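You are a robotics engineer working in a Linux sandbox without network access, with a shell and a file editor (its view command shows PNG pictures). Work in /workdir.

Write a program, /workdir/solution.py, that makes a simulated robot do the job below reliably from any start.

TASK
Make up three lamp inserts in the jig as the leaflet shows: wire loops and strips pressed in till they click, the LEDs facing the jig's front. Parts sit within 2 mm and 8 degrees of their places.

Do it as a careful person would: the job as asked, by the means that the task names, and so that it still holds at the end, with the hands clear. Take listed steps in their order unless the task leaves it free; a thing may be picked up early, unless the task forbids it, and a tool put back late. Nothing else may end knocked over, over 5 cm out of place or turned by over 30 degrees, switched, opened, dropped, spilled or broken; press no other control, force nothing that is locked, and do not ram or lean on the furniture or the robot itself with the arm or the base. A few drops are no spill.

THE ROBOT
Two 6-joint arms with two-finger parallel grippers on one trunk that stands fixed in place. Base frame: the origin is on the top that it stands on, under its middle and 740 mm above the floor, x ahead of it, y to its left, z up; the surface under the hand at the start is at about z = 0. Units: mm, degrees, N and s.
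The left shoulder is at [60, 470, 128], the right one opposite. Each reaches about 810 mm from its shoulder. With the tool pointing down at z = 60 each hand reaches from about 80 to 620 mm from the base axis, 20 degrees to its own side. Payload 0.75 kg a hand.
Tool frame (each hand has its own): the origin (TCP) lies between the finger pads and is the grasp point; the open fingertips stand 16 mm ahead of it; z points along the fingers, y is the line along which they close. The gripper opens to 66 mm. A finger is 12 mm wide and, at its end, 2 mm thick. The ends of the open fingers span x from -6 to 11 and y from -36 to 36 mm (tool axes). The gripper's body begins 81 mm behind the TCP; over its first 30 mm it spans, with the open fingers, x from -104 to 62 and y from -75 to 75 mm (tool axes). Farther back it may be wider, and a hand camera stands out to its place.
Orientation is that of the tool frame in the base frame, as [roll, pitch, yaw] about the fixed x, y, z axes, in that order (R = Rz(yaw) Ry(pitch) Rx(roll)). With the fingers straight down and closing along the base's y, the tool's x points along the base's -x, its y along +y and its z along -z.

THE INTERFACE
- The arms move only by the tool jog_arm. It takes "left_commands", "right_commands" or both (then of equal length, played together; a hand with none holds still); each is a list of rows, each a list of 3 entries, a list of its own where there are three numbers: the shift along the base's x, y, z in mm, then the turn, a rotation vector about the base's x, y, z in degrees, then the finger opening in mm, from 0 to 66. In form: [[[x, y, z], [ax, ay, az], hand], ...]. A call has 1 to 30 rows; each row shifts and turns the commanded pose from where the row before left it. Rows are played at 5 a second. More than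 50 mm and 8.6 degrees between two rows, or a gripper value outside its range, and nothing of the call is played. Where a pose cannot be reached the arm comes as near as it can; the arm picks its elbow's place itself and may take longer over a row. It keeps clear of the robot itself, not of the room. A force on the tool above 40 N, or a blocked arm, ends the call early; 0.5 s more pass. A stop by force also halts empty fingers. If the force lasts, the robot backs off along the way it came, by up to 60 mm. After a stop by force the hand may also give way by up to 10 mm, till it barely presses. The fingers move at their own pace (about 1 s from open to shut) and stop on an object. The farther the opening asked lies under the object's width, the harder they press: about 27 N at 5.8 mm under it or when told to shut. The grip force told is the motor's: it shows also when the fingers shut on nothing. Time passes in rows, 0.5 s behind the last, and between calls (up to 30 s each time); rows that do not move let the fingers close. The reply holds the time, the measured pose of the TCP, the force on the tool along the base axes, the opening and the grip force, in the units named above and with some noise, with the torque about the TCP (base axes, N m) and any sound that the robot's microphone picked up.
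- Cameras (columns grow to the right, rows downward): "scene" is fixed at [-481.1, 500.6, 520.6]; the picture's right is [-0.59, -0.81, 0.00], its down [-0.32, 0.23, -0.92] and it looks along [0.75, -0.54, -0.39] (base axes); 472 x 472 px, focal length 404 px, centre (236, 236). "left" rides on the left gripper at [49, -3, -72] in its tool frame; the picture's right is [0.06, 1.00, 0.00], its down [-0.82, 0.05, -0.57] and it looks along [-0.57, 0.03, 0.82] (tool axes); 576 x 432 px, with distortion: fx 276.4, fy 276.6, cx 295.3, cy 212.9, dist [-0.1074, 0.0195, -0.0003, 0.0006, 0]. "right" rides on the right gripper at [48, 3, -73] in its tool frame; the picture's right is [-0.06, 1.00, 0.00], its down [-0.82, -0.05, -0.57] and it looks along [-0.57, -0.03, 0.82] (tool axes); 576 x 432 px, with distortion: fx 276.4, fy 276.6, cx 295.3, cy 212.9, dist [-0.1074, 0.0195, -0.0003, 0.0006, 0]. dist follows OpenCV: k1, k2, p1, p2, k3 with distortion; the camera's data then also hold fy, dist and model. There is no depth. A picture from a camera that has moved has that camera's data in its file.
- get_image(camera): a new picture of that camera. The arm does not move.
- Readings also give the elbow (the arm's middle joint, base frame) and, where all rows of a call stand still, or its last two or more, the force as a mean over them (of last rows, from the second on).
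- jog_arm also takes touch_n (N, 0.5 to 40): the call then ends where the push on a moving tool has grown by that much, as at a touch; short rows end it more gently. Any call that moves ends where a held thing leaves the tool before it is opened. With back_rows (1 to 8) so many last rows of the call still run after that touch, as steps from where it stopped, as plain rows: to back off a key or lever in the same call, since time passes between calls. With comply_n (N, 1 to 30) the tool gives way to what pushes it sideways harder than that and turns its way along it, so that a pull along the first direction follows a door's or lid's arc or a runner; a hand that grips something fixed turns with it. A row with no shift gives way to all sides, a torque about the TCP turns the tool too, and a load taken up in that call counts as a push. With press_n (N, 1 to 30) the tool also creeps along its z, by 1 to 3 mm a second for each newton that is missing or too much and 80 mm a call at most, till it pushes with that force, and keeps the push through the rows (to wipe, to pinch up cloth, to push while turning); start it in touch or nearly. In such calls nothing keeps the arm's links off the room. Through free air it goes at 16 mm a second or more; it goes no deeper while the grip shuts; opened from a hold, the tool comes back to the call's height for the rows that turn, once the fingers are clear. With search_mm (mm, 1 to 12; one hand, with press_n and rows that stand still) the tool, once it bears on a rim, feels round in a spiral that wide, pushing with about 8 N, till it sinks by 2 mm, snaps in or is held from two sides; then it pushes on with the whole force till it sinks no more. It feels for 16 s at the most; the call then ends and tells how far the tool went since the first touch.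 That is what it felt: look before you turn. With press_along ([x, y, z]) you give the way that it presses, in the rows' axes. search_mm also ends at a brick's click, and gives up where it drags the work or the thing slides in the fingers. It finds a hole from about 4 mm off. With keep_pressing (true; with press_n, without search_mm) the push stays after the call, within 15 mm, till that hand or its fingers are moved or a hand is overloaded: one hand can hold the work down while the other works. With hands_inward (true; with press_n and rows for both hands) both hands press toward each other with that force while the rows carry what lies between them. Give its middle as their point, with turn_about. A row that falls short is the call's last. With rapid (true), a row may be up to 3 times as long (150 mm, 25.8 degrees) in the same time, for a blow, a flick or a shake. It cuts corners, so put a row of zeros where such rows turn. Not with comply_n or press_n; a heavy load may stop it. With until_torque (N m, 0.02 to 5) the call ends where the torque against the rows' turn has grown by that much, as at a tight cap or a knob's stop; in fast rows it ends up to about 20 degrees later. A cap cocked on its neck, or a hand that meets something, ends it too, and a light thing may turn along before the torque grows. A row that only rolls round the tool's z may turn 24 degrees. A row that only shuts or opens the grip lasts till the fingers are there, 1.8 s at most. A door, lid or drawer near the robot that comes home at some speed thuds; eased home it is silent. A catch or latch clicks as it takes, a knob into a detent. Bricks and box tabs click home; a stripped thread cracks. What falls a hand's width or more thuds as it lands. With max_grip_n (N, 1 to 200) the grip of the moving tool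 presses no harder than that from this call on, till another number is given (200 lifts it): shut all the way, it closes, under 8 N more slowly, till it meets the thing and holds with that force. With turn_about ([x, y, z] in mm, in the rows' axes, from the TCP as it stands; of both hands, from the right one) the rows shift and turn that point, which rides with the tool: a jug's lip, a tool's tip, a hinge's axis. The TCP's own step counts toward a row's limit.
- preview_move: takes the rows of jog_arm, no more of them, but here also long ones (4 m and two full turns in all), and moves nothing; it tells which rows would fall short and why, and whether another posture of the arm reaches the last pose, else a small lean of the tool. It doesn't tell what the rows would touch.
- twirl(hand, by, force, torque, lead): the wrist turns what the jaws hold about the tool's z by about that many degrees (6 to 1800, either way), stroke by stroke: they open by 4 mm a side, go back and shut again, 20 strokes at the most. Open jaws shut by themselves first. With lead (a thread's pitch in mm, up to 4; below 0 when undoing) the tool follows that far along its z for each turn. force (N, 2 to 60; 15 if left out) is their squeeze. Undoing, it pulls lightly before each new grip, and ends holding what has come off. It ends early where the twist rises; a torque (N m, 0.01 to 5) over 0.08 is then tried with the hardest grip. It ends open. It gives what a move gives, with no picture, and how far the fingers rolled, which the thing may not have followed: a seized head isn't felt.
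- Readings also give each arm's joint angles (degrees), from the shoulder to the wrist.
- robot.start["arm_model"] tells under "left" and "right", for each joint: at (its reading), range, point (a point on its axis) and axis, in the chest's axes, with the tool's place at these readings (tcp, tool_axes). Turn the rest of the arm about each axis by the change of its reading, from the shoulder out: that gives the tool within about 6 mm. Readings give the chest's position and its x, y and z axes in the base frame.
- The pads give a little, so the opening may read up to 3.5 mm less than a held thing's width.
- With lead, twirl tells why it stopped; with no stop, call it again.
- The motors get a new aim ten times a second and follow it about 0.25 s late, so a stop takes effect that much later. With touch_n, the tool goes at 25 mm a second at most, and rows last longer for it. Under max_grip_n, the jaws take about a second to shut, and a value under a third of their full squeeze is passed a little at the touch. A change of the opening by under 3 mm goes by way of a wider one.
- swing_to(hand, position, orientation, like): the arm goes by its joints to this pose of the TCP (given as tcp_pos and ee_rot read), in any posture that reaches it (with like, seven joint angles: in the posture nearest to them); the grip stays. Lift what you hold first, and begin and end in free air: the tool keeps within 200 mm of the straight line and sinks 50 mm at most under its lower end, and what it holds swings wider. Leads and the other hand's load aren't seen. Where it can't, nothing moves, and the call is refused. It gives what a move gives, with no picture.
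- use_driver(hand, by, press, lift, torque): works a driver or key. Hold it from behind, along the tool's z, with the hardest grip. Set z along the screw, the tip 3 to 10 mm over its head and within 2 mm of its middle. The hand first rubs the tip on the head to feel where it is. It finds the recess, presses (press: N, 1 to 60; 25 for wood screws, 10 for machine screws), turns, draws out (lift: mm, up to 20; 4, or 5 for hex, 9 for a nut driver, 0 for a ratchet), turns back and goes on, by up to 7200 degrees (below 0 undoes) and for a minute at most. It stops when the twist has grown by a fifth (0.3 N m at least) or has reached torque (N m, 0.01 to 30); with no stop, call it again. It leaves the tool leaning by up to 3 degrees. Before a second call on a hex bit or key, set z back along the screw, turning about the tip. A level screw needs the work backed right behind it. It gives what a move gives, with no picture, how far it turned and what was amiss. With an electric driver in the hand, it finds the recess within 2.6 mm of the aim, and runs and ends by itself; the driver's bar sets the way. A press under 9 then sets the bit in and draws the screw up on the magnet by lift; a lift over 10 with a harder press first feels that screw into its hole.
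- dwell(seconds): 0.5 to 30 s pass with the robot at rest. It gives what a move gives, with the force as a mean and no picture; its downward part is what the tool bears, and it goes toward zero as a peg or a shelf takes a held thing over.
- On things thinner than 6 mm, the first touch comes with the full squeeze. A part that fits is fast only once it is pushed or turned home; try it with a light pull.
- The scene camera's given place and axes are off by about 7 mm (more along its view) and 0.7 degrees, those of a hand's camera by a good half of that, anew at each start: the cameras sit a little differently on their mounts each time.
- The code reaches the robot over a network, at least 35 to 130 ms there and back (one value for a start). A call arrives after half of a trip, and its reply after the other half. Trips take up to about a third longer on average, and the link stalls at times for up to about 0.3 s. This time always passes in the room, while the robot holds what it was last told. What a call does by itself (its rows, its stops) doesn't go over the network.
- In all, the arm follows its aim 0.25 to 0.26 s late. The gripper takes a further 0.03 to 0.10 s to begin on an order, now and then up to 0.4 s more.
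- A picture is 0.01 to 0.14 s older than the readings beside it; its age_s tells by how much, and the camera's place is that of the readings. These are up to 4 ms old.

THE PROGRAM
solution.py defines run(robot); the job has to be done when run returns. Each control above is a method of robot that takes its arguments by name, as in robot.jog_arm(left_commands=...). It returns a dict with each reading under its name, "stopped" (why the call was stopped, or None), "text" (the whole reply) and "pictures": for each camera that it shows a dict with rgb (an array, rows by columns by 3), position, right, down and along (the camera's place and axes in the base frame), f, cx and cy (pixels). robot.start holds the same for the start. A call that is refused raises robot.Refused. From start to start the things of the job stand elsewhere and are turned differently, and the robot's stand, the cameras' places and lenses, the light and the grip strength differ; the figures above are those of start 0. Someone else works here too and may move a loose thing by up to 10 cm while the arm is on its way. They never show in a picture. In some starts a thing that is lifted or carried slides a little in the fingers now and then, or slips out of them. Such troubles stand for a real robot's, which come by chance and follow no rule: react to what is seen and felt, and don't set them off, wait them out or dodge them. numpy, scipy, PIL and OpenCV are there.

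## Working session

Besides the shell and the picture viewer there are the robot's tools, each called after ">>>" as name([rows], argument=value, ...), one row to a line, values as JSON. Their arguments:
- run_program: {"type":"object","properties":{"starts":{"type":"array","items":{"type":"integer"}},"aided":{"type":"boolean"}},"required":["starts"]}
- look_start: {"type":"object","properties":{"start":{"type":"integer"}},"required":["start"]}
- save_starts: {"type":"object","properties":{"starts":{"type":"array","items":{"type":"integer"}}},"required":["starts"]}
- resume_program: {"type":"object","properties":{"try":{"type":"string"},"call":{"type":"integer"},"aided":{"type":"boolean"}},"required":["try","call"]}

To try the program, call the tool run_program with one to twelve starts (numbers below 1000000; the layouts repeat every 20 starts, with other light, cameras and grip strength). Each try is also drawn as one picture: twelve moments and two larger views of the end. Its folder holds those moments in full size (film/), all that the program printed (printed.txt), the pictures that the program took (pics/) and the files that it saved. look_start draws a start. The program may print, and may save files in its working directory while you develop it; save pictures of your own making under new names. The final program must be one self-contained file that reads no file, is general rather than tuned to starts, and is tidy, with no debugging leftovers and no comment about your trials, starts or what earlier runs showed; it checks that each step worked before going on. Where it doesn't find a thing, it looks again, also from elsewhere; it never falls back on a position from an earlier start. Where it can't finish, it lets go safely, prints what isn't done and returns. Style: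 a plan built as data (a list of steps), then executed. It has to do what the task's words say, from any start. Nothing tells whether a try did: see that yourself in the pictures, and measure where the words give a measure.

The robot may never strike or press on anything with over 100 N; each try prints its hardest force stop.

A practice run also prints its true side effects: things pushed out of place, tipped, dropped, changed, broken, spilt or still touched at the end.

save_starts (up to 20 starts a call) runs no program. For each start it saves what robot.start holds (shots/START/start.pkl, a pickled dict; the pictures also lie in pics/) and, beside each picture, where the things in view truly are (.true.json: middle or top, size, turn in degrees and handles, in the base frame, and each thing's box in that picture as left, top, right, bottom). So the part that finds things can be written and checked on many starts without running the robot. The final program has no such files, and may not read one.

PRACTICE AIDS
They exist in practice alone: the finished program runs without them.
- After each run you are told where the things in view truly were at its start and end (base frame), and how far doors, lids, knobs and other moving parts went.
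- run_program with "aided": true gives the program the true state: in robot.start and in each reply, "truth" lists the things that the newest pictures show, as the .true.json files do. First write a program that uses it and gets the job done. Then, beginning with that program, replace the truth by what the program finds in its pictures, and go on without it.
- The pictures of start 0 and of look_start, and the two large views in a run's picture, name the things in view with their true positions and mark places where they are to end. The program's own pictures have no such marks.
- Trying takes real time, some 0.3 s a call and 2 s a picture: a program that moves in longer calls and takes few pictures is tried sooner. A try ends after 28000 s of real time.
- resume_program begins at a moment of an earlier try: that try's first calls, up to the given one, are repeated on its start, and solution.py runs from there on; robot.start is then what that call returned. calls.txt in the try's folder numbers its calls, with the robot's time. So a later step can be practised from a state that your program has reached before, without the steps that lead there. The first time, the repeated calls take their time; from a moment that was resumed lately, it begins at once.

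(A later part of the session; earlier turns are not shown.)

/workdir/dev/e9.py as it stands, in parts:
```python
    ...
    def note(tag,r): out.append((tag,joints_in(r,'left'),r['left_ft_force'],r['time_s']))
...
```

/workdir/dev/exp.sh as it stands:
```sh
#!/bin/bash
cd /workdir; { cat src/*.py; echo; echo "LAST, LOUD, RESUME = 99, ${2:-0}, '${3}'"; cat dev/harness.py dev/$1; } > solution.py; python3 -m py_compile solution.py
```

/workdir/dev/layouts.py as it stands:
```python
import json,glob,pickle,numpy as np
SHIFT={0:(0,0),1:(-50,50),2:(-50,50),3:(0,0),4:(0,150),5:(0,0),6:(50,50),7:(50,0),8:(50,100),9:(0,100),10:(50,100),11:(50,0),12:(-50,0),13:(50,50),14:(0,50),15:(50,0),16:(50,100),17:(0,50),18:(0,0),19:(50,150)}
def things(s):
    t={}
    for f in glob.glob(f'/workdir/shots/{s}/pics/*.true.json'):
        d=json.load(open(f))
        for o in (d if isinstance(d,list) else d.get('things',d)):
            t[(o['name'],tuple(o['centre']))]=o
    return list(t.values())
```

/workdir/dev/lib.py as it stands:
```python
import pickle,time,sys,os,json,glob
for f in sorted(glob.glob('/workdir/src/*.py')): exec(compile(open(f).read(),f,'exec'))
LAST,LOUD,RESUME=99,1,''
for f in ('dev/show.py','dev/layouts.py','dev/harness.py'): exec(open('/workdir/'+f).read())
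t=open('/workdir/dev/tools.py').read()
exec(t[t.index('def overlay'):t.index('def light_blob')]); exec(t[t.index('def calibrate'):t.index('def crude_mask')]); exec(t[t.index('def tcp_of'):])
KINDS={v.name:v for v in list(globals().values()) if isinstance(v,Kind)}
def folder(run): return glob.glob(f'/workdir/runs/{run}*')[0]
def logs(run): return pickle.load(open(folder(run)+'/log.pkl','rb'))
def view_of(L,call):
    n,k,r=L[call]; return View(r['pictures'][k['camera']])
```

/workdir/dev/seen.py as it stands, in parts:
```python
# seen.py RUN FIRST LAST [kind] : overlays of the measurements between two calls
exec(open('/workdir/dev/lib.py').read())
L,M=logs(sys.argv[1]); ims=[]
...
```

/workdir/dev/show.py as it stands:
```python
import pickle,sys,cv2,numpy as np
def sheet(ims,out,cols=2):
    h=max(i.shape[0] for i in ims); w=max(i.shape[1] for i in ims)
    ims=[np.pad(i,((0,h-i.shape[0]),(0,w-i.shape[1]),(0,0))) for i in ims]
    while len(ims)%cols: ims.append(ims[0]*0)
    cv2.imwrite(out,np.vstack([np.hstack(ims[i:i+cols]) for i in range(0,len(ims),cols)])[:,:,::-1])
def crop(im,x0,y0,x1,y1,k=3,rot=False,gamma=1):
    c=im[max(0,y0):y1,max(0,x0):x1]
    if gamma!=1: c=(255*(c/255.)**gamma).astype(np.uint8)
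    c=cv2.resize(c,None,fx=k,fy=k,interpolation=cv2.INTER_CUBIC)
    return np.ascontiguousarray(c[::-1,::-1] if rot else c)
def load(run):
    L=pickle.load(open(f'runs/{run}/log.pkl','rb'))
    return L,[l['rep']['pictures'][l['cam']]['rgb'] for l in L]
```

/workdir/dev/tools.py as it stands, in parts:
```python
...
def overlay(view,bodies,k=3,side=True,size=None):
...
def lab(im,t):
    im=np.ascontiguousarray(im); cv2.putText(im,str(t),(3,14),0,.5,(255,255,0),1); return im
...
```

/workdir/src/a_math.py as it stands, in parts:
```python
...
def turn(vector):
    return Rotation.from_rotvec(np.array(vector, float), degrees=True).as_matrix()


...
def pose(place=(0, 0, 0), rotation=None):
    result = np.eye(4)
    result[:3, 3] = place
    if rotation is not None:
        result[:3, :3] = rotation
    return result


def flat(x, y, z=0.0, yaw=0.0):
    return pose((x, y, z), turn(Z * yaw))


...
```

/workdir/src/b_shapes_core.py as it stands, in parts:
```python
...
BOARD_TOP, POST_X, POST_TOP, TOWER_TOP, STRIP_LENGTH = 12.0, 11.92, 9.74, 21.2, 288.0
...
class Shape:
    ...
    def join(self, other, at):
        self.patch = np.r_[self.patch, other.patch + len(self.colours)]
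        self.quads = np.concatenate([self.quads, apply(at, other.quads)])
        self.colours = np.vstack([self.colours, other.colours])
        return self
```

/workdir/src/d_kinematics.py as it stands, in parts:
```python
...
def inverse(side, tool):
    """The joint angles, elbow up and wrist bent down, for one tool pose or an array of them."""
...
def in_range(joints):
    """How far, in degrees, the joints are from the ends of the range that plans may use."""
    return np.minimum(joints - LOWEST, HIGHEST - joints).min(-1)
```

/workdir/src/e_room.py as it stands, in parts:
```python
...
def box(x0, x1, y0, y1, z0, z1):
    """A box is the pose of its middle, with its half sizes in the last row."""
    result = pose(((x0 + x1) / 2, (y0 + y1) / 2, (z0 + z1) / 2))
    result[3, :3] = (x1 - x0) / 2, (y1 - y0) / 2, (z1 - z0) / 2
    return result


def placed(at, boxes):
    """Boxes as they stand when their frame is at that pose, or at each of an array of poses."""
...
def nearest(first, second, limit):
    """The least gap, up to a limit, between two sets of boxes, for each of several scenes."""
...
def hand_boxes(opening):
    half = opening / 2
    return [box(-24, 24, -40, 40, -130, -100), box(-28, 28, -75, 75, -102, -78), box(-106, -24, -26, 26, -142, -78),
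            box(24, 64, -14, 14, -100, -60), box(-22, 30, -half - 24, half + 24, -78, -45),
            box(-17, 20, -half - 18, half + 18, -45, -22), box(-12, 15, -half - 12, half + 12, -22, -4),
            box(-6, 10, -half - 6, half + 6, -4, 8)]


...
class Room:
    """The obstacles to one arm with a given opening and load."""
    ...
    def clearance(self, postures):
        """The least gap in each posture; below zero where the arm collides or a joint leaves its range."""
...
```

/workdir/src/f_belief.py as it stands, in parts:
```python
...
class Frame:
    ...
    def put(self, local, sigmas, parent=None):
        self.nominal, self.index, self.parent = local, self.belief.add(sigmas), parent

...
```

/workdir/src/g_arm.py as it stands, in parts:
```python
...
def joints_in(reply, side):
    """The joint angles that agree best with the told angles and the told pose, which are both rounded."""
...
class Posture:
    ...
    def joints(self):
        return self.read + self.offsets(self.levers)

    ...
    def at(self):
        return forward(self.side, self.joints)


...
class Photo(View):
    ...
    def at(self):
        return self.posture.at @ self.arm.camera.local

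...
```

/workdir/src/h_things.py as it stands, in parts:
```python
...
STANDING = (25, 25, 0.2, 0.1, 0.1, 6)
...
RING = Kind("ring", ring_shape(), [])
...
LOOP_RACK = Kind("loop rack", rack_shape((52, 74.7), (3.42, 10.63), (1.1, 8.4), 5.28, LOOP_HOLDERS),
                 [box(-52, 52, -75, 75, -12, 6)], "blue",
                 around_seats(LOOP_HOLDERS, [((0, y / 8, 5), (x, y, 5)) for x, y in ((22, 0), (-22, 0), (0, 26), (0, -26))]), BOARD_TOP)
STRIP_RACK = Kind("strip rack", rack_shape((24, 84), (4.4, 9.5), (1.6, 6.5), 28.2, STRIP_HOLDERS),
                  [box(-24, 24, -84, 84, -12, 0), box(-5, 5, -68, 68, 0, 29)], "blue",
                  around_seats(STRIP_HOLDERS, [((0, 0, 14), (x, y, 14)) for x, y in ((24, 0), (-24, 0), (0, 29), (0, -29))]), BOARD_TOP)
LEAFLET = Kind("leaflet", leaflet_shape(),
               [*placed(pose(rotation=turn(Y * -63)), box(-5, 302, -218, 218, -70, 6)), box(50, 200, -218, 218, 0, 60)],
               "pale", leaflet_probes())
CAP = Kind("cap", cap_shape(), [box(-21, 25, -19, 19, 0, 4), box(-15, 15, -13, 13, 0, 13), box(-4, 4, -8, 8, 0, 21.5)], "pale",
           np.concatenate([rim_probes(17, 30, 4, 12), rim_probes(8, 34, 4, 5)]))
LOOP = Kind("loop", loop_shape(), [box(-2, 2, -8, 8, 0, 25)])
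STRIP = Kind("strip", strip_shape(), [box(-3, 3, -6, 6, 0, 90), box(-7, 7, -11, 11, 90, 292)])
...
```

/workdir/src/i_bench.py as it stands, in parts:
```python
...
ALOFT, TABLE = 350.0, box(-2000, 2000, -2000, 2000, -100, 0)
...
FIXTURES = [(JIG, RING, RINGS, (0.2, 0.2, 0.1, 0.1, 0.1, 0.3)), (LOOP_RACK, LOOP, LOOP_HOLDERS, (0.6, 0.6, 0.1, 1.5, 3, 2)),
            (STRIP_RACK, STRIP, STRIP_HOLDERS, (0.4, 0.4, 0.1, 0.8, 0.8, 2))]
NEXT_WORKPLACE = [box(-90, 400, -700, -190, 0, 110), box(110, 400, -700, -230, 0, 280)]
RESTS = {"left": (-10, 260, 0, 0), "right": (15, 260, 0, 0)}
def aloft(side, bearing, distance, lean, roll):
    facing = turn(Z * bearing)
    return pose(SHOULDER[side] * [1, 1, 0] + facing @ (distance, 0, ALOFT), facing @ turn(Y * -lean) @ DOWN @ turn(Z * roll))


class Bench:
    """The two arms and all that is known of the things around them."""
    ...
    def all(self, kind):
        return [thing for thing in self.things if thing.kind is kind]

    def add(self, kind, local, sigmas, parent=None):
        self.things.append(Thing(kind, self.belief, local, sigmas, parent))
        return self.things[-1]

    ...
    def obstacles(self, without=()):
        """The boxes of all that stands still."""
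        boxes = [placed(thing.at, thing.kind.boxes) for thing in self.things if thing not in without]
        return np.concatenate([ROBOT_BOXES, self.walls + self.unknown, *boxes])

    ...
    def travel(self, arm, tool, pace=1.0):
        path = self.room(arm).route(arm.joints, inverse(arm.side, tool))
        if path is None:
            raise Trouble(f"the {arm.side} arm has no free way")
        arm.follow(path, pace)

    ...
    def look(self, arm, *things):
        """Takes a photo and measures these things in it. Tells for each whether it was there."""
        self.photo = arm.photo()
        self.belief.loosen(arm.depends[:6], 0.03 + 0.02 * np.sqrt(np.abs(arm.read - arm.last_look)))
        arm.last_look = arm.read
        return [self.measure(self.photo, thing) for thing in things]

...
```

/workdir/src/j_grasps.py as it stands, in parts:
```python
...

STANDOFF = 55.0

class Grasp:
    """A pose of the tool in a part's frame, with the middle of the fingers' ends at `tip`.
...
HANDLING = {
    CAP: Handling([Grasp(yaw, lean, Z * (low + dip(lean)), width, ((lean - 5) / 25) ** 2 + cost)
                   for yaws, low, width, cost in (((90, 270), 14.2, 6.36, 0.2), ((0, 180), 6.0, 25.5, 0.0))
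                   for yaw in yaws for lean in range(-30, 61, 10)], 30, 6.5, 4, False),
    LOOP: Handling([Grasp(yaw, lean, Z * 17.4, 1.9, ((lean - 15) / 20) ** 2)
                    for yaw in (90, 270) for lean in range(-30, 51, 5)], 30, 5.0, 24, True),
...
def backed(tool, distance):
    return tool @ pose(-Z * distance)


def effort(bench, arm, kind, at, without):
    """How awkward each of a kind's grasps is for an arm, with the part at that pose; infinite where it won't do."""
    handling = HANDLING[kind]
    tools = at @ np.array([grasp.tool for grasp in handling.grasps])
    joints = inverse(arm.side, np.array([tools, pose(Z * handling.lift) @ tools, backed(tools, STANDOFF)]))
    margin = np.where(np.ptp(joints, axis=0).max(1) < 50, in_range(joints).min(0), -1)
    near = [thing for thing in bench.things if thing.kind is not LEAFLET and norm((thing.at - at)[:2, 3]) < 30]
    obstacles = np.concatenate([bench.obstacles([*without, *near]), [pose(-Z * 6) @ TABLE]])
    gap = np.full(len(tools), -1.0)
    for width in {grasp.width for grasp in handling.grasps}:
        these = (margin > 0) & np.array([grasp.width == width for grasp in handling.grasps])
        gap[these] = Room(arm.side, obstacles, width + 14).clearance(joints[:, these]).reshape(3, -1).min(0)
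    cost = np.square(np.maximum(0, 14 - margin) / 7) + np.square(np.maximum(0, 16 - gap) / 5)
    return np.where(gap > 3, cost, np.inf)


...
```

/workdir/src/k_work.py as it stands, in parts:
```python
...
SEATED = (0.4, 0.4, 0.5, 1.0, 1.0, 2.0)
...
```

```bash
cd /workdir && cat > dev/synth.py <<'E'
class Fake:
    def __init__(s,st): s.start=st
_START=pickle.load(open('/workdir/shots/0/start.pkl','rb'))
def synth(s,caps=None):
    global BENCH
    b=BENCH=Bench(Fake(_START)); d=np.array(SHIFT[s],float); T=things(s)
    for a in b.arms.values(): a.note(inverse(a.side,aloft(a.side,*RESTS[a.side])))
    for (kind,parts,seats,sig),xy in zip(FIXTURES,((269.5,0),(265,-274),(367,290))):
        f=b.add(kind,flat(*(d+xy),12),STANDING)
        for seat in seats: b.add(parts,seat,sig,f)
    l=[o for o in T if o['name']=='insert leaflet']; c,y=(np.array(l[0]['centre'][:2]),l[0]['yaw']+90) if l else (d+(510,-60),0)
    b.add(LEAFLET,flat(*c,0,y)@pose((-101,0,0)),STANDING)
    C=[(o['centre'][0],o['centre'][1],o['yaw']) for o in T if o['name']=='switch cap']+{14:[(551,240,30),(200,300,10)],9:[(150,150,40)]}.get(s,[])
    for x,y,w in caps or C[:3]: b.add(CAP,flat(x,y,0,w)@pose((-2.2,0,0)),STANDING)
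    b.walls=[box(-900,1200,618+d[1],1200,0,900),box(695+d[0],1200,-1200,1200,0,900)]
    b.unknown=list(placed(b.all(LOOP_RACK)[0].at,NEXT_WORKPLACE))
    return b
E
cat > /tmp/t.py <<'E'
exec(open('dev/lib.py').read()); exec(open('dev/synth.py').read())
G=[(yaw,lean,h) for yaw in (0,90,180,270) for lean in (-90,-80,-70,-60,-55,-50,-45,60,65,70,80,90) for h in (40,45,50,55,60,70,80,95,110,130)]
tools=np.array([Grasp(y,l,turn(Z*y)@(2.5 if y%180 else -2,0,h),0,0).tool for y,l,h in G])
own=np.array([nearest(placed(t,hand_boxes(10)[:4])[None],STRIP.boxes[None],30)[0] for t in tools])
res={}
for s in {v:k for k,v in SHIFT.items()}.values():
    b=synth(s); arm=b.arms['left']; R=[]
    for cap,ring in zip(b.all(CAP),b.all(RING)): cap.put(np.eye(4),SEATED,ring)
    for i,l in enumerate(b.all(LOOP)): l.put(pose(((-1)**i*POST_X,0,1.7)),SEATED,b.all(CAP)[i//2])
    for k,(st,cap) in enumerate(zip(b.all(STRIP),b.all(CAP))):
        for phase in (0,1):
            if phase: st.put(pose((0,0,5)),SEATED,cap)
            T=st.at@tools; q=inverse('left',np.array([T,pose(Z*35)@T,backed(T,35)]))
            gap=Room('left',np.concatenate([b.obstacles([st]),[TABLE]]),20).clearance(q).reshape(3,-1).min(0)
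            R.append(np.stack([gap,in_range(q).min(0),q[0,:,2],q[0,:,4]],1))
    res[s]=np.array(R)
A=np.array(list(res.values()))
ok=(A[...,0]>6)&(own>8)
good=ok.all(1).sum(0)
print(len(res),[SHIFT[s] for s in res])
for i in np.argsort(-good,kind='stable')[:26]:
    a=A[:,:,i]; print(G[i],good[i],''.join('+' if o else '.' for o in ok[:,:,i].all(1)),'own',own[i].round(),'gap',a[...,0].min(0).round(),'margin',a[...,1].min(0).round(),'q3',a[...,2].min().round(),a[...,2].max().round(),'q5',a[...,3].min().round(),a[...,3].max().round())
pickle.dump((G,A,own),open('/tmp/strips.pkl','wb'))
E
python3 /tmp/t.py
```

```text
10 [(0, 0), (-50, 50), (0, 150), (50, 50), (50, 0), (50, 100), (0, 100), (-50, 0), (0, 50), (50, 150)]
(90, 60, 50) 10 ++++++++++ own 13.0 gap [17. 14. 20. 14.  7. 27.] margin [21.  8. 24. 14. 26. 17.] q3 92.0 149.0 q5 21.0 90.0
(90, 60, 55) 10 ++++++++++ own 13.0 gap [17. 19. 25. 19. 12. 30.] margin [22.  8. 25. 14. 27. 17.] q3 92.0 148.0 q5 21.0 91.0
(90, 60, 60) 10 ++++++++++ own 13.0 gap [17. 24. 30. 24. 17. 30.] margin [23.  8. 26. 14. 28. 18.] q3 92.0 148.0 q5 21.0 91.0
(90, 60, 70) 10 ++++++++++ own 13.0 gap [17. 30. 30. 30. 27. 30.] margin [25.  8. 28. 13. 29. 19.] q3 91.0 147.0 q5 20.0 92.0
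(90, 60, 80) 10 ++++++++++ own 13.0 gap [16. 30. 30. 30. 30. 30.] margin [23.  8. 29. 13. 29. 19.] q3 91.0 147.0 q5 20.0 93.0
(90, 60, 95) 10 ++++++++++ own 13.0 gap [16. 30. 30. 30. 30. 30.] margin [22.  8. 28. 13. 30. 21.] q3 90.0 146.0 q5 20.0 95.0
(90, 60, 110) 10 ++++++++++ own 13.0 gap [16. 30. 30. 30. 30. 30.] margin [20.  8. 26. 13. 31. 21.] q3 89.0 144.0 q5 20.0 97.0
(90, 60, 130) 10 ++++++++++ own 13.0 gap [15. 30. 30. 30. 30. 30.] margin [18.  8. 24. 13. 31. 21.] q3 88.0 142.0 q5 20.0 99.0
(90, 65, 60) 10 ++++++++++ own 25.0 gap [ 8. 16. 25. 16.  8. 30.] margin [20. 11. 21. 19. 23. 15.] q3 95.0 150.0 q5 26.0 94.0
(90, 65, 70) 10 ++++++++++ own 25.0 gap [ 8. 26. 29. 26. 18. 30.] margin [21. 11. 23. 18. 26. 16.] q3 94.0 149.0 q5 25.0 95.0
(90, 65, 80) 10 ++++++++++ own 25.0 gap [ 8. 30. 30. 30. 28. 30.] margin [21. 10. 26. 17. 28. 17.] q3 94.0 149.0 q5 24.0 96.0
(90, 65, 95) 10 ++++++++++ own 25.0 gap [ 8. 30. 30. 30. 30. 30.] margin [19. 10. 26. 16. 29. 18.] q3 93.0 148.0 q5 23.0 98.0
(90, 65, 110) 10 ++++++++++ own 25.0 gap [ 7. 30. 30. 30. 30. 30.] margin [18.  9. 24. 15. 30. 19.] q3 92.0 146.0 q5 22.0 99.0
(90, 65, 130) 10 ++++++++++ own 25.0 gap [ 7. 30. 30. 30. 30. 30.] margin [15.  9. 22. 15. 28. 22.] q3 91.0 145.0 q5 22.0 101.0
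(270, -60, 70) 10 ++++++++++ own 27.0 gap [ 8. 17. 30. 20.  8. 30.] margin [24.  8. 28. 14. 28. 17.] q3 94.0 148.0 q5 21.0 93.0
(270, -60, 80) 10 ++++++++++ own 27.0 gap [ 8. 26. 30. 30. 13. 30.] margin [23.  8. 29. 14. 29. 18.] q3 93.0 148.0 q5 21.0 94.0
(270, -60, 95) 10 ++++++++++ own 27.0 gap [ 7. 30. 30. 30. 20. 30.] margin [22.  8. 28. 14. 30. 19.] q3 93.0 147.0 q5 20.0 95.0
(270, -60, 110) 10 ++++++++++ own 27.0 gap [ 7. 30. 30. 30. 30. 30.] margin [20.  8. 26. 14. 31. 21.] q3 92.0 145.0 q5 20.0 97.0
(270, -60, 130) 10 ++++++++++ own 27.0 gap [ 7. 30. 30. 30. 30. 30.] margin [18.  8. 24. 14. 30. 22.] q3 90.0 144.0 q5 20.0 99.0
(270, -55, 55) 10 ++++++++++ own 19.0 gap [18. 15. 23. 17.  8. 30.] margin [29.  7. 28. 11. 28. 19.] q3 91.0 148.0 q5 19.0 88.0
(270, -55, 60) 10 ++++++++++ own 19.0 gap [18. 19. 28. 22. 11. 30.] margin [28.  7. 29. 11. 29. 19.] q3 91.0 147.0 q5 19.0 89.0
(270, -55, 70) 10 ++++++++++ own 19.0 gap [18. 27. 30. 30. 16. 30.] margin [27.  7. 29. 11. 29. 19.] q3 91.0 147.0 q5 19.0 90.0
(270, -55, 80) 10 ++++++++++ own 19.0 gap [18. 30. 30. 30. 22. 30.] margin [26.  7. 30. 11. 30. 19.] q3 90.0 146.0 q5 19.0 91.0
(270, -55, 95) 10 ++++++++++ own 19.0 gap [17. 30. 30. 30. 30. 30.] margin [24.  7. 30. 11. 31. 19.] q3 89.0 145.0 q5 19.0 92.0
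(270, -55, 110) 10 ++++++++++ own 19.0 gap [17. 30. 30. 30. 30. 30.] margin [22.  8. 29. 12. 32. 19.] q3 88.0 143.0 q5 20.0 94.0
(270, -55, 130) 10 ++++++++++ own 19.0 gap [16. 30. 30. 30. 30. 30.] margin [20. 10. 26. 12. 33. 20.] q3 86.0 141.0 q5 22.0 97.0
```

```bash
cd /workdir && cat dev/show.py; sed -n '/def overlay/,/def light_blob/p' dev/tools.py; cat > dev/e10.py <<'E'

def experiment(bench):
    l=bench.arms['left']; rack=bench.all(STRIP_RACK)[0]; st=bench.all(STRIP)[0]
    for yaw,lean,h,back in ((180,-55,70,45),(180,-55,150,15),(180,-55,260,15),(140,-55,60,30),(90,60,55,35),(90,60,55,0)):
        T=backed(st.at@Grasp(yaw,lean,Z*h,0,0).tool,back)
        if yaw==90: l.opening=16
        try: bench.travel(l,T)
        except Trouble as e: print(yaw,lean,e); continue
        bench.look(l,rack)
PLAN=[PLAN[0],(experiment,)]
E
dev/exp.sh e10.py 3 /workdir/runs/012_start0/state1.pkl; tail -3 runs/012_start0/calls.txt; sed -n 14,19p runs/012_start0/calls.txt
```

```text
import pickle,sys,cv2,numpy as np
def sheet(ims,out,cols=2):
    h=max(i.shape[0] for i in ims); w=max(i.shape[1] for i in ims)
    ims=[np.pad(i,((0,h-i.shape[0]),(0,w-i.shape[1]),(0,0))) for i in ims]
    while len(ims)%cols: ims.append(ims[0]*0)
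    cv2.imwrite(out,np.vstack([np.hstack(ims[i:i+cols]) for i in range(0,len(ims),cols)])[:,:,::-1])
def crop(im,x0,y0,x1,y1,k=3,rot=False,gamma=1):
    c=im[max(0,y0):y1,max(0,x0):x1]
    if gamma!=1: c=(255*(c/255.)**gamma).astype(np.uint8)
    c=cv2.resize(c,None,fx=k,fy=k,interpolation=cv2.INTER_CUBIC)
    return np.ascontiguousarray(c[::-1,::-1] if rot else c)
def load(run):
    L=pickle.load(open(f'runs/{run}/log.pkl','rb'))
    return L,[l['rep']['pictures'][l['cam']]['rgb'] for l in L]
def overlay(view,bodies,k=3,side=True,size=None):
    w=Window(view,apply(bodies[0][1],bodies[0][0].corners))
    if w.empty: return np.zeros((20,20,3),np.uint8)
    if size: k=size/max(w.width,w.height)
    im=cv2.resize((np.clip(w.image,0,1)**1.6*255).astype(np.uint8),None,fx=k,fy=k,interpolation=cv2.INTER_CUBIC)
    quads=np.concatenate([apply(a,s.quads) for s,a in bodies]); patch=np.concatenate([[-1]]+[s.patch+1000*i for i,(s,a) in enumerate(bodies)])
    q,_=rasterise(quads,w.f*k,w.centre*k+(k-1)/2,im.shape[1],im.shape[0]); q=patch[q+1]
    e=np.zeros(q.shape,bool); e[1:]|=q[1:]!=q[:-1]; e[:,1:]|=q[:,1:]!=q[:,:-1]
    o=im.copy(); o[e]=(o[e]*.35+np.array([255,0,0])*.65).astype(np.uint8)
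    return np.hstack([im,o]) if side else o
def lab(im,t):
    im=np.ascontiguousarray(im); cv2.putText(im,str(t),(3,14),0,.5,(255,255,0),1); return im
def light_blob(view,near,r=90):
203 233.9 s jog_arm
204 236.1 s jog_arm
205 236.2 s get_image
14 25.0 s get_image
15 30.0 s jog_arm
16 30.2 s get_image
17 40.0 s jog_arm
18 43.6 s jog_arm
19 43.8 s get_image
```

```bash
cd /workdir && sed -i 's/((180,-55,70,45),(180,-55,150,15),(180,-55,260,15),(140,-55,60,30),/((0,-65,60,45),(0,-80,150,25),(0,-80,250,25),(-40,-65,60,40),/' dev/e10.py && dev/exp.sh e10.py 3 /workdir/runs/012_start0/state1.pkl
```

```text
(no output)
```

>>> resume_program(try="012_start0", call=16)

```text
start 0: the program ran to its end; ended at 53 s after 11 calls; force stops 1, the hardest at 61 N; side effects: none; picture: runs/016_start0/film.png
truly, at the start (base frame, mm): switch cap middle [193.0, 202.0, 11.0], turned -19.0 degrees; switch cap middle [97.0, 8.0, 11.0], turned 22.0 degrees; switch cap middle [232.0, 391.0, 11.0], turned -173.0 degrees; wire loop middle [239.0, -229.0, 24.0], turned -90.0 degrees; light strip middle [367.0, 348.0, 156.0], turned 180.0 degrees; wire loop middle [291.0, -229.0, 24.0], turned -90.0 degrees; light strip middle [367.0, 290.0, 156.0], turned 180.0 degrees; wire loop middle [291.0, -274.0, 24.0], turned -90.0 degrees; wire loop middle [291.0, -321.0, 24.0], turned -90.0 degrees; light strip middle [367.0, 232.0, 156.0], turned 180.0 degrees; led stick middle [357.0, -532.0, 44.0], turned -90.0 degrees; insert leaflet middle [498.0, -73.0, 133.0], turned -74.0 degrees; battery middle [313.0, -532.0, 35.0], turned -90.0 degrees; led stick middle [357.0, -580.0, 44.0], turned -90.0 degrees; battery middle [313.0, -580.0, 35.0], turned -90.0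 degrees; white knob middle [220.0, -510.0, 8.0], turned -90.0 degrees
truly, at the end (base frame, mm): switch cap middle [193.0, 202.0, 11.0], turned -19.0 degrees; switch cap middle [97.0, 8.0, 11.0], turned 22.0 degrees; switch cap middle [232.0, 391.0, 11.0], turned -173.0 degrees; light strip middle [368.0, 352.0, 156.0], turned 180.0 degrees; light strip middle [367.0, 290.0, 156.0], turned 180.0 degrees; light strip middle [367.0, 232.0, 156.0], turned 180.0 degrees; insert leaflet middle [498.0, -73.0, 133.0], turned -74.0 degrees; led stick middle [357.0, -532.0, 44.0], turned -90.0 degrees; battery middle [313.0, -532.0, 35.0], turned -90.0 degrees; led stick middle [357.0, -580.0, 44.0], turned -90.0 degrees; battery middle [313.0, -580.0, 35.0], turned -90.0 degrees; white knob middle [220.0, -510.0, 8.0], turned -90.0 degrees
[16] == 1 experiment () wall 0
[18]   see strip rack True 0.60 inn [-1.27  7.57 -5.31  0.53  0.15  0.28] prior [2.85 3.91 3.25 0.49 0.51 0.62] noise [0.58 0.35 0.95 0.68 0.62 0.49]
[20]   see strip rack True 0.59 inn [-0.63 -1.12 -1.33 -0.02 -0.16 -0.24] prior [0.61 0.87 0.96 0.35 0.22 0.37] noise [0.61 0.42 1.2  0.68 0.62 0.46]
0 -80 the left arm was stopped: stopped in row 5 (left hand): the arm was blocked (upper arm on something outside); the commanded pose is now the measured one
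-40 -65 the left arm was stopped: stopped in row 8 (left hand): the force on the tool passed its limit at 61 N (the readings are from after the stop); the commanded pose is now the measured one
[25]   see strip rack True 0.65 inn [ 3.17 10.63  3.04  0.9  -0.7   0.96] prior [3.08 2.36 1.72 0.37 0.55 0.54] noise [0.31 1.66 0.63 0.51 0.52 0.42]
[27]   see strip rack True 0.70 inn [ 0.25  6.56  1.77  0.82 -0.06  0.01] prior [0.66 1.05 0.6  0.28 0.33 0.31] noise [0.3  1.23 0.49 0.46 0.53 0.39]
calls 27 pics 4 wall 34 cpu 3
```

```bash
cd /workdir && cat runs/016_start0/calls.txt | tail -12; cat > /tmp/t.py <<'E'
exec(open('dev/lib.py').read())
L,M=logs('016')
for c,(n,k,r) in L.items():
    if n=='jog_arm': print(c,len(k['left_commands']),r['left_tcp_pos'],r['left_ee_rot'],joints_in(r,'left'),r['left_elbow'],r['left_ft_force'],r['stopped'] and r['stopped'][:50])
ims=[lab(r['pictures']['left']['rgb'].copy(),c) for c,(n,k,r) in L.items() if n=='get_image']
sheet(ims,'view/a.png',2)
E
python3 /tmp/t.py
```

```text
16 30.2 s get_image
17 36.8 s jog_arm
18 36.9 s get_image
19 38.6 s jog_arm
20 38.7 s get_image
21 40.4 s jog_arm
22 44.6 s jog_arm
23 46.9 s jog_arm
24 51.4 s jog_arm
25 51.7 s get_image
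26 53.1 s jog_arm
27 53.3 s get_image
17 28 [311.2, 335.0, 104.4] [174.8, -66.6, 4.1] [-62.44 -14.84 161.28 100.9   54.8   33.99] [50.9, 487.1, 433.1] [0.1, -3.8, 1.0] None
19 4 [324.3, 350.1, 162.9] [-179.9, -79.6, 0.2] [-60.76 -21.35 161.44 106.12  63.68  38.81] [34.1, 517.0, 429.2] [2.1, -2.7, -0.4] None
21 5 [328.5, 345.5, 203.3] [-168.8, -79.0, -10.2] [-60.7  -28.94 155.54  98.27  61.21  56.19] [14.1, 550.9, 419.1] [2.1, 0.3, 0.6] stopped in row 5 (left hand): the arm was blocked 
22 30 [245.9, 459.1, 66.8] [160.1, -32.4, 84.1] [-43.93 -25.31 156.94  44.3   60.27  30.99] [5.9, 522.1, 425.1] [-1.0, -0.1, 2.8] None
23 14 [298.7, 442.8, 95.3] [-176.9, -19.8, 112.7] [-17.24  -6.05 125.97  13.37  75.82  44.49] [87.2, 462.0, 433.1] [-4.8, 0.4, 4.2] stopped in row 8 (left hand): the force on the too
24 17 [366.4, 389.8, 92.0] [-174.6, 60.2, 96.4] [ 16.99  11.04 126.18 -58.    78.87 135.4 ] [171.1, 504.0, 411.1] [-5.4, -2.6, 0.5] None
26 3 [364.9, 364.3, 79.4] [-179.6, 60.3, 90.8] [ 12.58  11.87 128.48 -61.63  74.71 139.5 ] [176.9, 495.9, 409.1] [0.9, 1.5, 3.1] None
```

View /workdir/runs/016_start0/film.png

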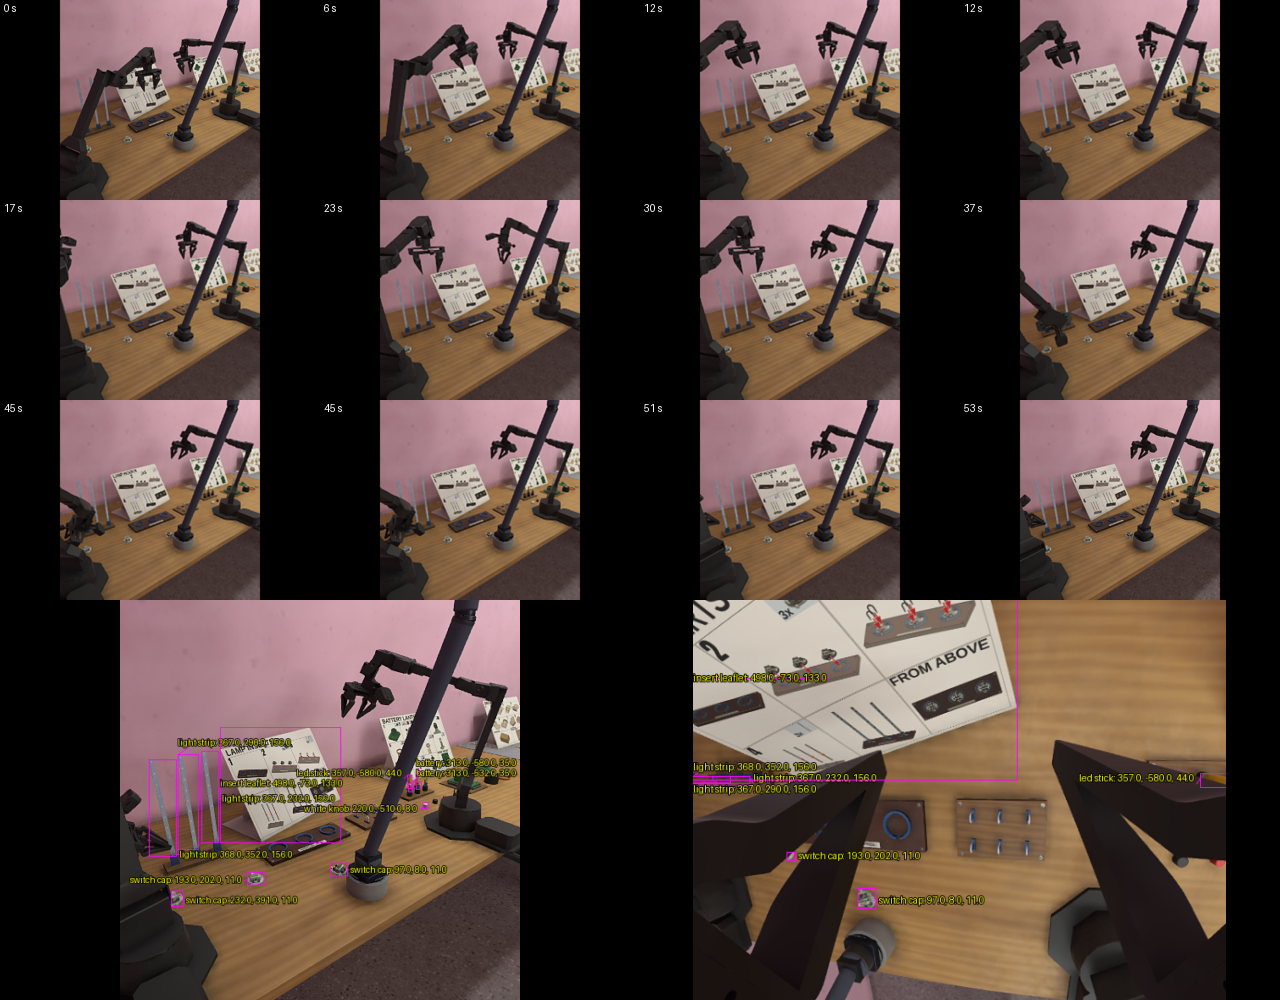

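View /workdir/view/a.png

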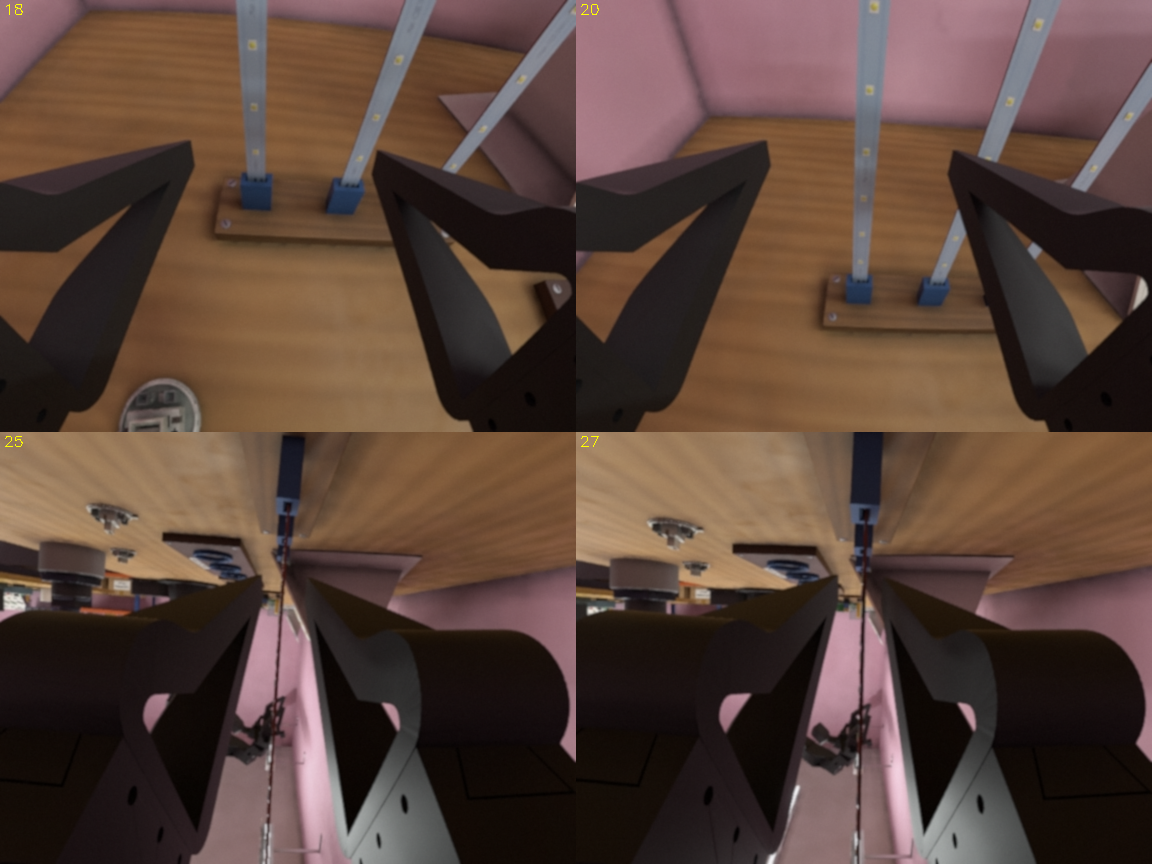

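```bash
cd /workdir && cat > /tmp/t.py <<'E'
exec(open('dev/lib.py').read())
print([o for o in things(0) if 'strip' in o['name']][0])
L,M=logs('016')
ims=[]
for m in M:
    v=view_of(L,m[0]); bodies=[(STRIP_RACK.shape,m[3])]
    ims.append(lab(overlay(v,bodies,size=300),m[0]))
a=L[18][2]['pictures']['left']['rgb']; b=L[27][2]['pictures']['left']['rgb']
ims.append(np.hstack([crop(a,225,0,290,110,4,gamma=.8),crop(a,225,110,290,220,4,gamma=.8)]))
ims.append(np.hstack([crop(b,255,0,320,110,4,gamma=.8),crop(b,255,180,320,290,4,gamma=.8)]))
sheet(ims,'view/a.png',2)
E
python3 /tmp/t.py
```

```text
{'name': 'light strip', 'centre': [367.0, 348.0, 156.0], 'size': [2.0, 10.0, 288.0], 'yaw': 180.0, 'tilt': 1, 'foot_top_z': [12.0, 300.0], 'box': [574, 183, 602, 203]}
```

View /workdir/view/a.png

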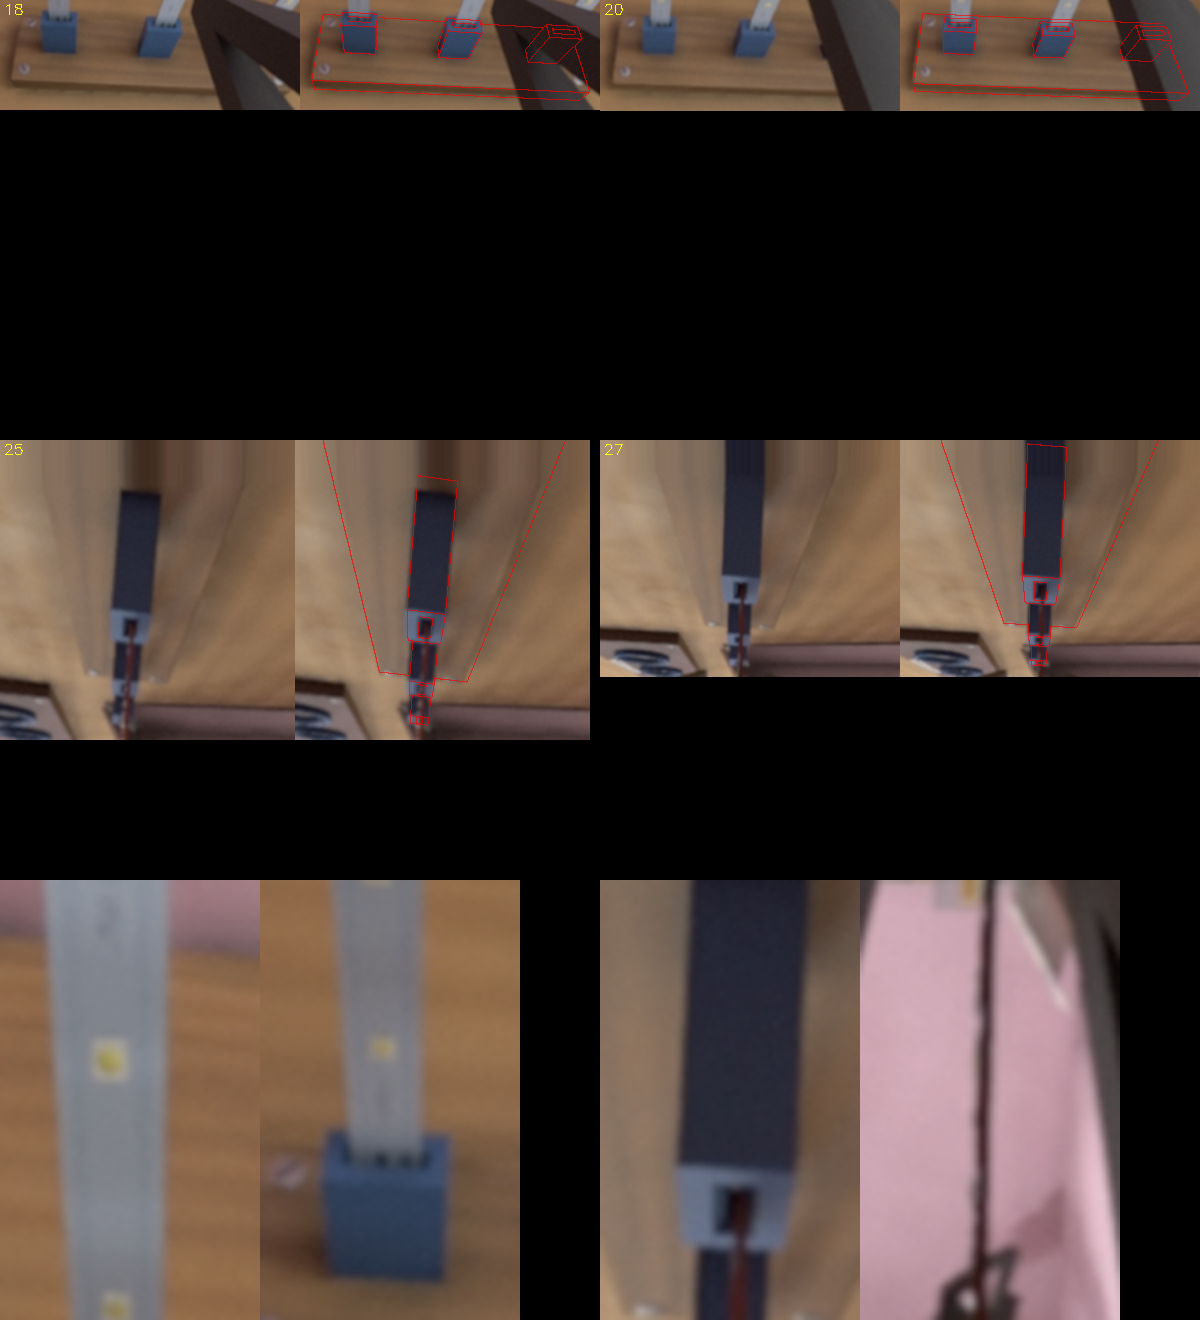

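```bash
cd /workdir && sed -n '/def calibrate/,/def crude_mask/p' dev/tools.py; python3 - <<'E'
import re
p='/workdir/src/j_grasps.py'; s=open(p).read()
s=s.replace("for yaw in yaws for lean in range(-30, 61, 10)]","for yaw in yaws for lean in range(-50, 61, 10)]")
s=s.replace("np.square(np.maximum(0, 16 - gap) / 5)","np.square(np.maximum(0, 16 - gap) / 5) + np.square(np.maximum(0, 62 - joints[0, :, 2]) / 12)")
s=s.replace("STANDOFF = 55.0","STANDOFF = 40.0")
open(p,'w').write(s)
E
cat > /tmp/t.py <<'E'
exec(open('dev/lib.py').read()); exec(open('dev/synth.py').read())
t0=time.time()
G=HANDLING[CAP].grasps; gc=np.array([g.cost for g in G])
for s in range(20):
    b=synth(s); line=f'{s:2d} {SHIFT[s]} '
    S={a:[effort(b,b.arms[a],CAP,r.at,[]) for r in b.all(RING)] for a in b.arms}
    for cap in b.all(CAP):
        P={a:effort(b,b.arms[a],CAP,cap.at,[cap])+gc for a in b.arms}
        d=[min((P[a]+S[a][r]).min() for a in P) for r in range(3)]
        line+=f' | {cap.at[:2,3].round()} pick {min(P[a].min() for a in P):.1f} direct '+' '.join(f'{x:.1f}' for x in d)
    print(line)
print(time.time()-t0)
E
python3 /tmp/t.py
```

```text
def calibrate(model,P,free,items,iters=4,delta=.15,sig=1.0,around=None,doubt=None,shrink=1):
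    """items: list of [view,pose]; refines shape parameters and poses together."""
    P=dict(P); P0=dict(P); doubt=spread(8,8,8,4,4,5) if doubt is None else doubt
    for it in range(iters):
        pass
        H=np.eye(len(free))/sig**2; b=np.array([P0[k]-P[k] for k in free])/sig**2; sc=[]
        for item in items:
            v,at=item[:2]; ar=item[2] if len(item)>2 else []; ex=item[3:]
            if ex or item is items[0]: s0=model(P,*ex); sp=[(model({**P,k:P[k]+delta},*ex),model({**P,k:P[k]-delta},*ex)) for k in free]
            m=match(v,s0,at,doubt,(shrink,),around=ar); at=item[1]=m.at; sc.append(m.score)
            w=Window(v,apply(at,s0.corners),shrink)
            sh,col,own,near=w.draw([(s0,at),*ar]); mine=own==0
            used=(cv2.dilate(mine.astype(np.uint8),np.ones((5,5),np.uint8))>0)&w.usable; wt=used.astype(np.float32)
            _,r=w.explain(sh,col,wt); r=(r**2).sum(1); scale=2*r.mean(); wt[used]=1/(1+r/scale)
            c,r=w.explain(sh,col,wt); J=[w.motion(sh@c,near,mine,at)[used].reshape(-1,6)]
            allc=np.sqrt(np.concatenate([[WOOD]]+[s.colours for s,_ in [(s0,at),*ar]])/255.).astype(np.float32)
            def ids(s):
                bodies=[(s,at),*ar]
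                quads=np.concatenate([apply(a,x.quads) for x,a in bodies]); firsts=np.cumsum([1]+[len(x.colours) for x,_ in bodies])
                patch=np.concatenate([[0]]+[x.patch+f for (x,_),f in zip(bodies,firsts)])
                return patch[rasterise(quads,w.f*3,w.centre*3+1,w.width*3,w.height*3)[0]+1]
            allc[np.unique(ids(s0))]=c
            for a,bb in sp:
                d=cv2.resize(allc[ids(a)]-allc[ids(bb)],(w.width,w.height),interpolation=cv2.INTER_AREA)/(2*delta)
                J.append(band_pass(d,w.blur)[used].reshape(-1,1))
            J=np.hstack(J).astype(float); Wt=np.repeat(wt[used],3)[:,None]/(scale*12)
            A=(J*Wt).T@J; g=(J*Wt).T@r.ravel(); K=A[6:,:6]@np.linalg.inv(A[:6,:6]+np.linalg.inv(doubt))
            H+=A[6:,6:]-K@A[:6,6:]; b+=g[6:]-K@g[:6]
        st=np.linalg.solve(H,b)
        for k,d in zip(free,st): P[k]+=float(np.clip(d*1.3,-.8,.8))
        print(it,np.round(np.mean(sc),3),np.round(sc,2),flush=True)
    print({k:round(P[k],2) for k in P}); print('sd',dict(zip(free,np.round(np.sqrt(np.diag(np.linalg.inv(H))),2).tolist())))
    return P
def crude_mask(v,h):
 0 (0, 0)  | [191. 203.] pick 0.0 direct 0.7 0.0 0.3 | [95.  7.] pick 0.6 direct 2.9 0.6 4.5 | [234. 391.] pick 0.0 direct 0.7 0.0 0.3
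 1 (-50, 50)  | [327.  74.] pick 0.4 direct 4.5 0.4 4.3 | [ 93. -16.] pick 0.6 direct 0.8 0.7 0.8 | [229. 323.] pick 0.4 direct 2.6 0.4 1.2
 2 (-50, 50)  | [398. 289.] pick inf direct inf inf inf | [ 97. 307.] pick 0.0 direct 0.3 0.0 0.3 | [ 92. 125.] pick 0.0 direct 0.3 0.0 0.3
 3 (0, 0)  | [166.  77.] pick 0.0 direct 0.4 0.0 0.3 | [158. 170.] pick 0.0 direct 0.7 0.0 0.3 | [181. 260.] pick 0.0 direct 0.7 0.0 0.3
 4 (0, 150)  | [348. 218.] pick 0.2 direct 0.3 0.2 0.3 | [241. 547.] pick 0.0 direct 0.3 0.0 0.3 | [139. 124.] pick 0.0 direct 0.3 0.0 0.3
 5 (0, 0)  | [311. 426.] pick 0.2 direct 1.2 0.3 0.3 | [120.   3.] pick 0.2 direct 0.5 0.4 0.3 | [118. 225.] pick 0.0 direct 2.0 0.0 0.3
 6 (50, 50)  | [217. 166.] pick 0.0 direct 0.4 0.0 0.3 | [339. 359.] pick 0.0 direct 2.7 0.0 2.7 | [277. 454.] pick 0.0 direct 0.4 0.0 0.3
 7 (50, 0)  | [340. 370.] pick 0.1 direct 1.5 0.1 0.3 | [105. 269.] pick 0.0 direct 1.7 0.0 0.7 | [189. 155.] pick 0.0 direct 1.1 0.0 0.3
 8 (50, 100)  | [179.  69.] pick 0.0 direct 0.3 0.0 0.3 | [552. 401.] pick 2.0 direct inf 2.3 7.5 | [171. 143.] pick 0.0 direct 0.3 0.0 0.3
 9 (0, 100)  | [468. 433.] pick 1.0 direct 6.0 1.0 5.6 | [192. 415.] pick 0.4 direct 0.8 0.4 0.5 | [148. 149.] pick 0.0 direct 0.3 0.0 0.3
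10 (50, 100)  | [421. 144.] pick 0.3 direct 1.2 0.3 0.4 | [332. 289.] pick 0.2 direct 0.3 0.2 0.3 | [439. 231.] pick 0.6 direct 0.7 0.6 0.7
11 (50, 0)  | [563. 250.] pick 3.1 direct 10.3 3.1 8.6 | [413.  69.] pick 0.0 direct 6.8 0.0 0.3 | [184. -52.] pick 0.0 direct 0.3 0.0 0.3
12 (-50, 0)  | [234. 408.] pick 0.2 direct 1.9 0.2 0.5 | [429. 252.] pick 5.4 direct 9.6 5.4 6.8 | [-13. 329.] pick 0.8 direct 6.1 0.8 1.5
13 (50, 50)  | [429.  73.] pick 0.0 direct 0.4 0.0 0.3 | [216. 251.] pick 0.0 direct 0.4 0.0 0.3 | [142.  75.] pick 0.0 direct 0.3 0.0 0.3
14 (0, 50)  | [100.   9.] pick 0.6 direct 0.7 0.6 0.7 | [549. 239.] pick inf direct inf inf inf | [198. 300.] pick 0.0 direct 0.6 0.0 0.3
15 (50, 0)  | [260. 234.] pick 0.0 direct 1.1 0.0 0.3 | [ 86. 105.] pick 0.2 direct 0.7 0.2 0.3 | [217. 382.] pick 0.0 direct 1.7 0.0 0.3
16 (50, 100)  | [412. 211.] pick 1.1 direct 3.3 1.1 3.3 | [211. 247.] pick 0.0 direct 0.3 0.0 0.3 | [327. 517.] pick 0.0 direct 0.3 0.0 0.3
17 (0, 50)  | [194. 295.] pick 0.0 direct 0.3 0.0 0.3 | [132.  74.] pick 0.0 direct 0.3 0.0 0.3 | [ 94. 341.] pick 1.0 direct 1.2 1.0 1.2
18 (0, 0)  | [374.  26.] pick 0.6 direct 0.7 0.6 0.7 | [128. 203.] pick 0.0 direct 0.7 0.0 0.3 | [ 67. 108.] pick 0.2 direct 0.5 0.2 0.3
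19 (50, 150)  | [181. 255.] pick 0.0 direct 0.3 0.0 0.3 | [296. 372.] pick 0.0 direct 0.3 0.0 0.3 | [215. 420.] pick 0.0 direct 0.3 0.0 0.3
2.689833879470825
```

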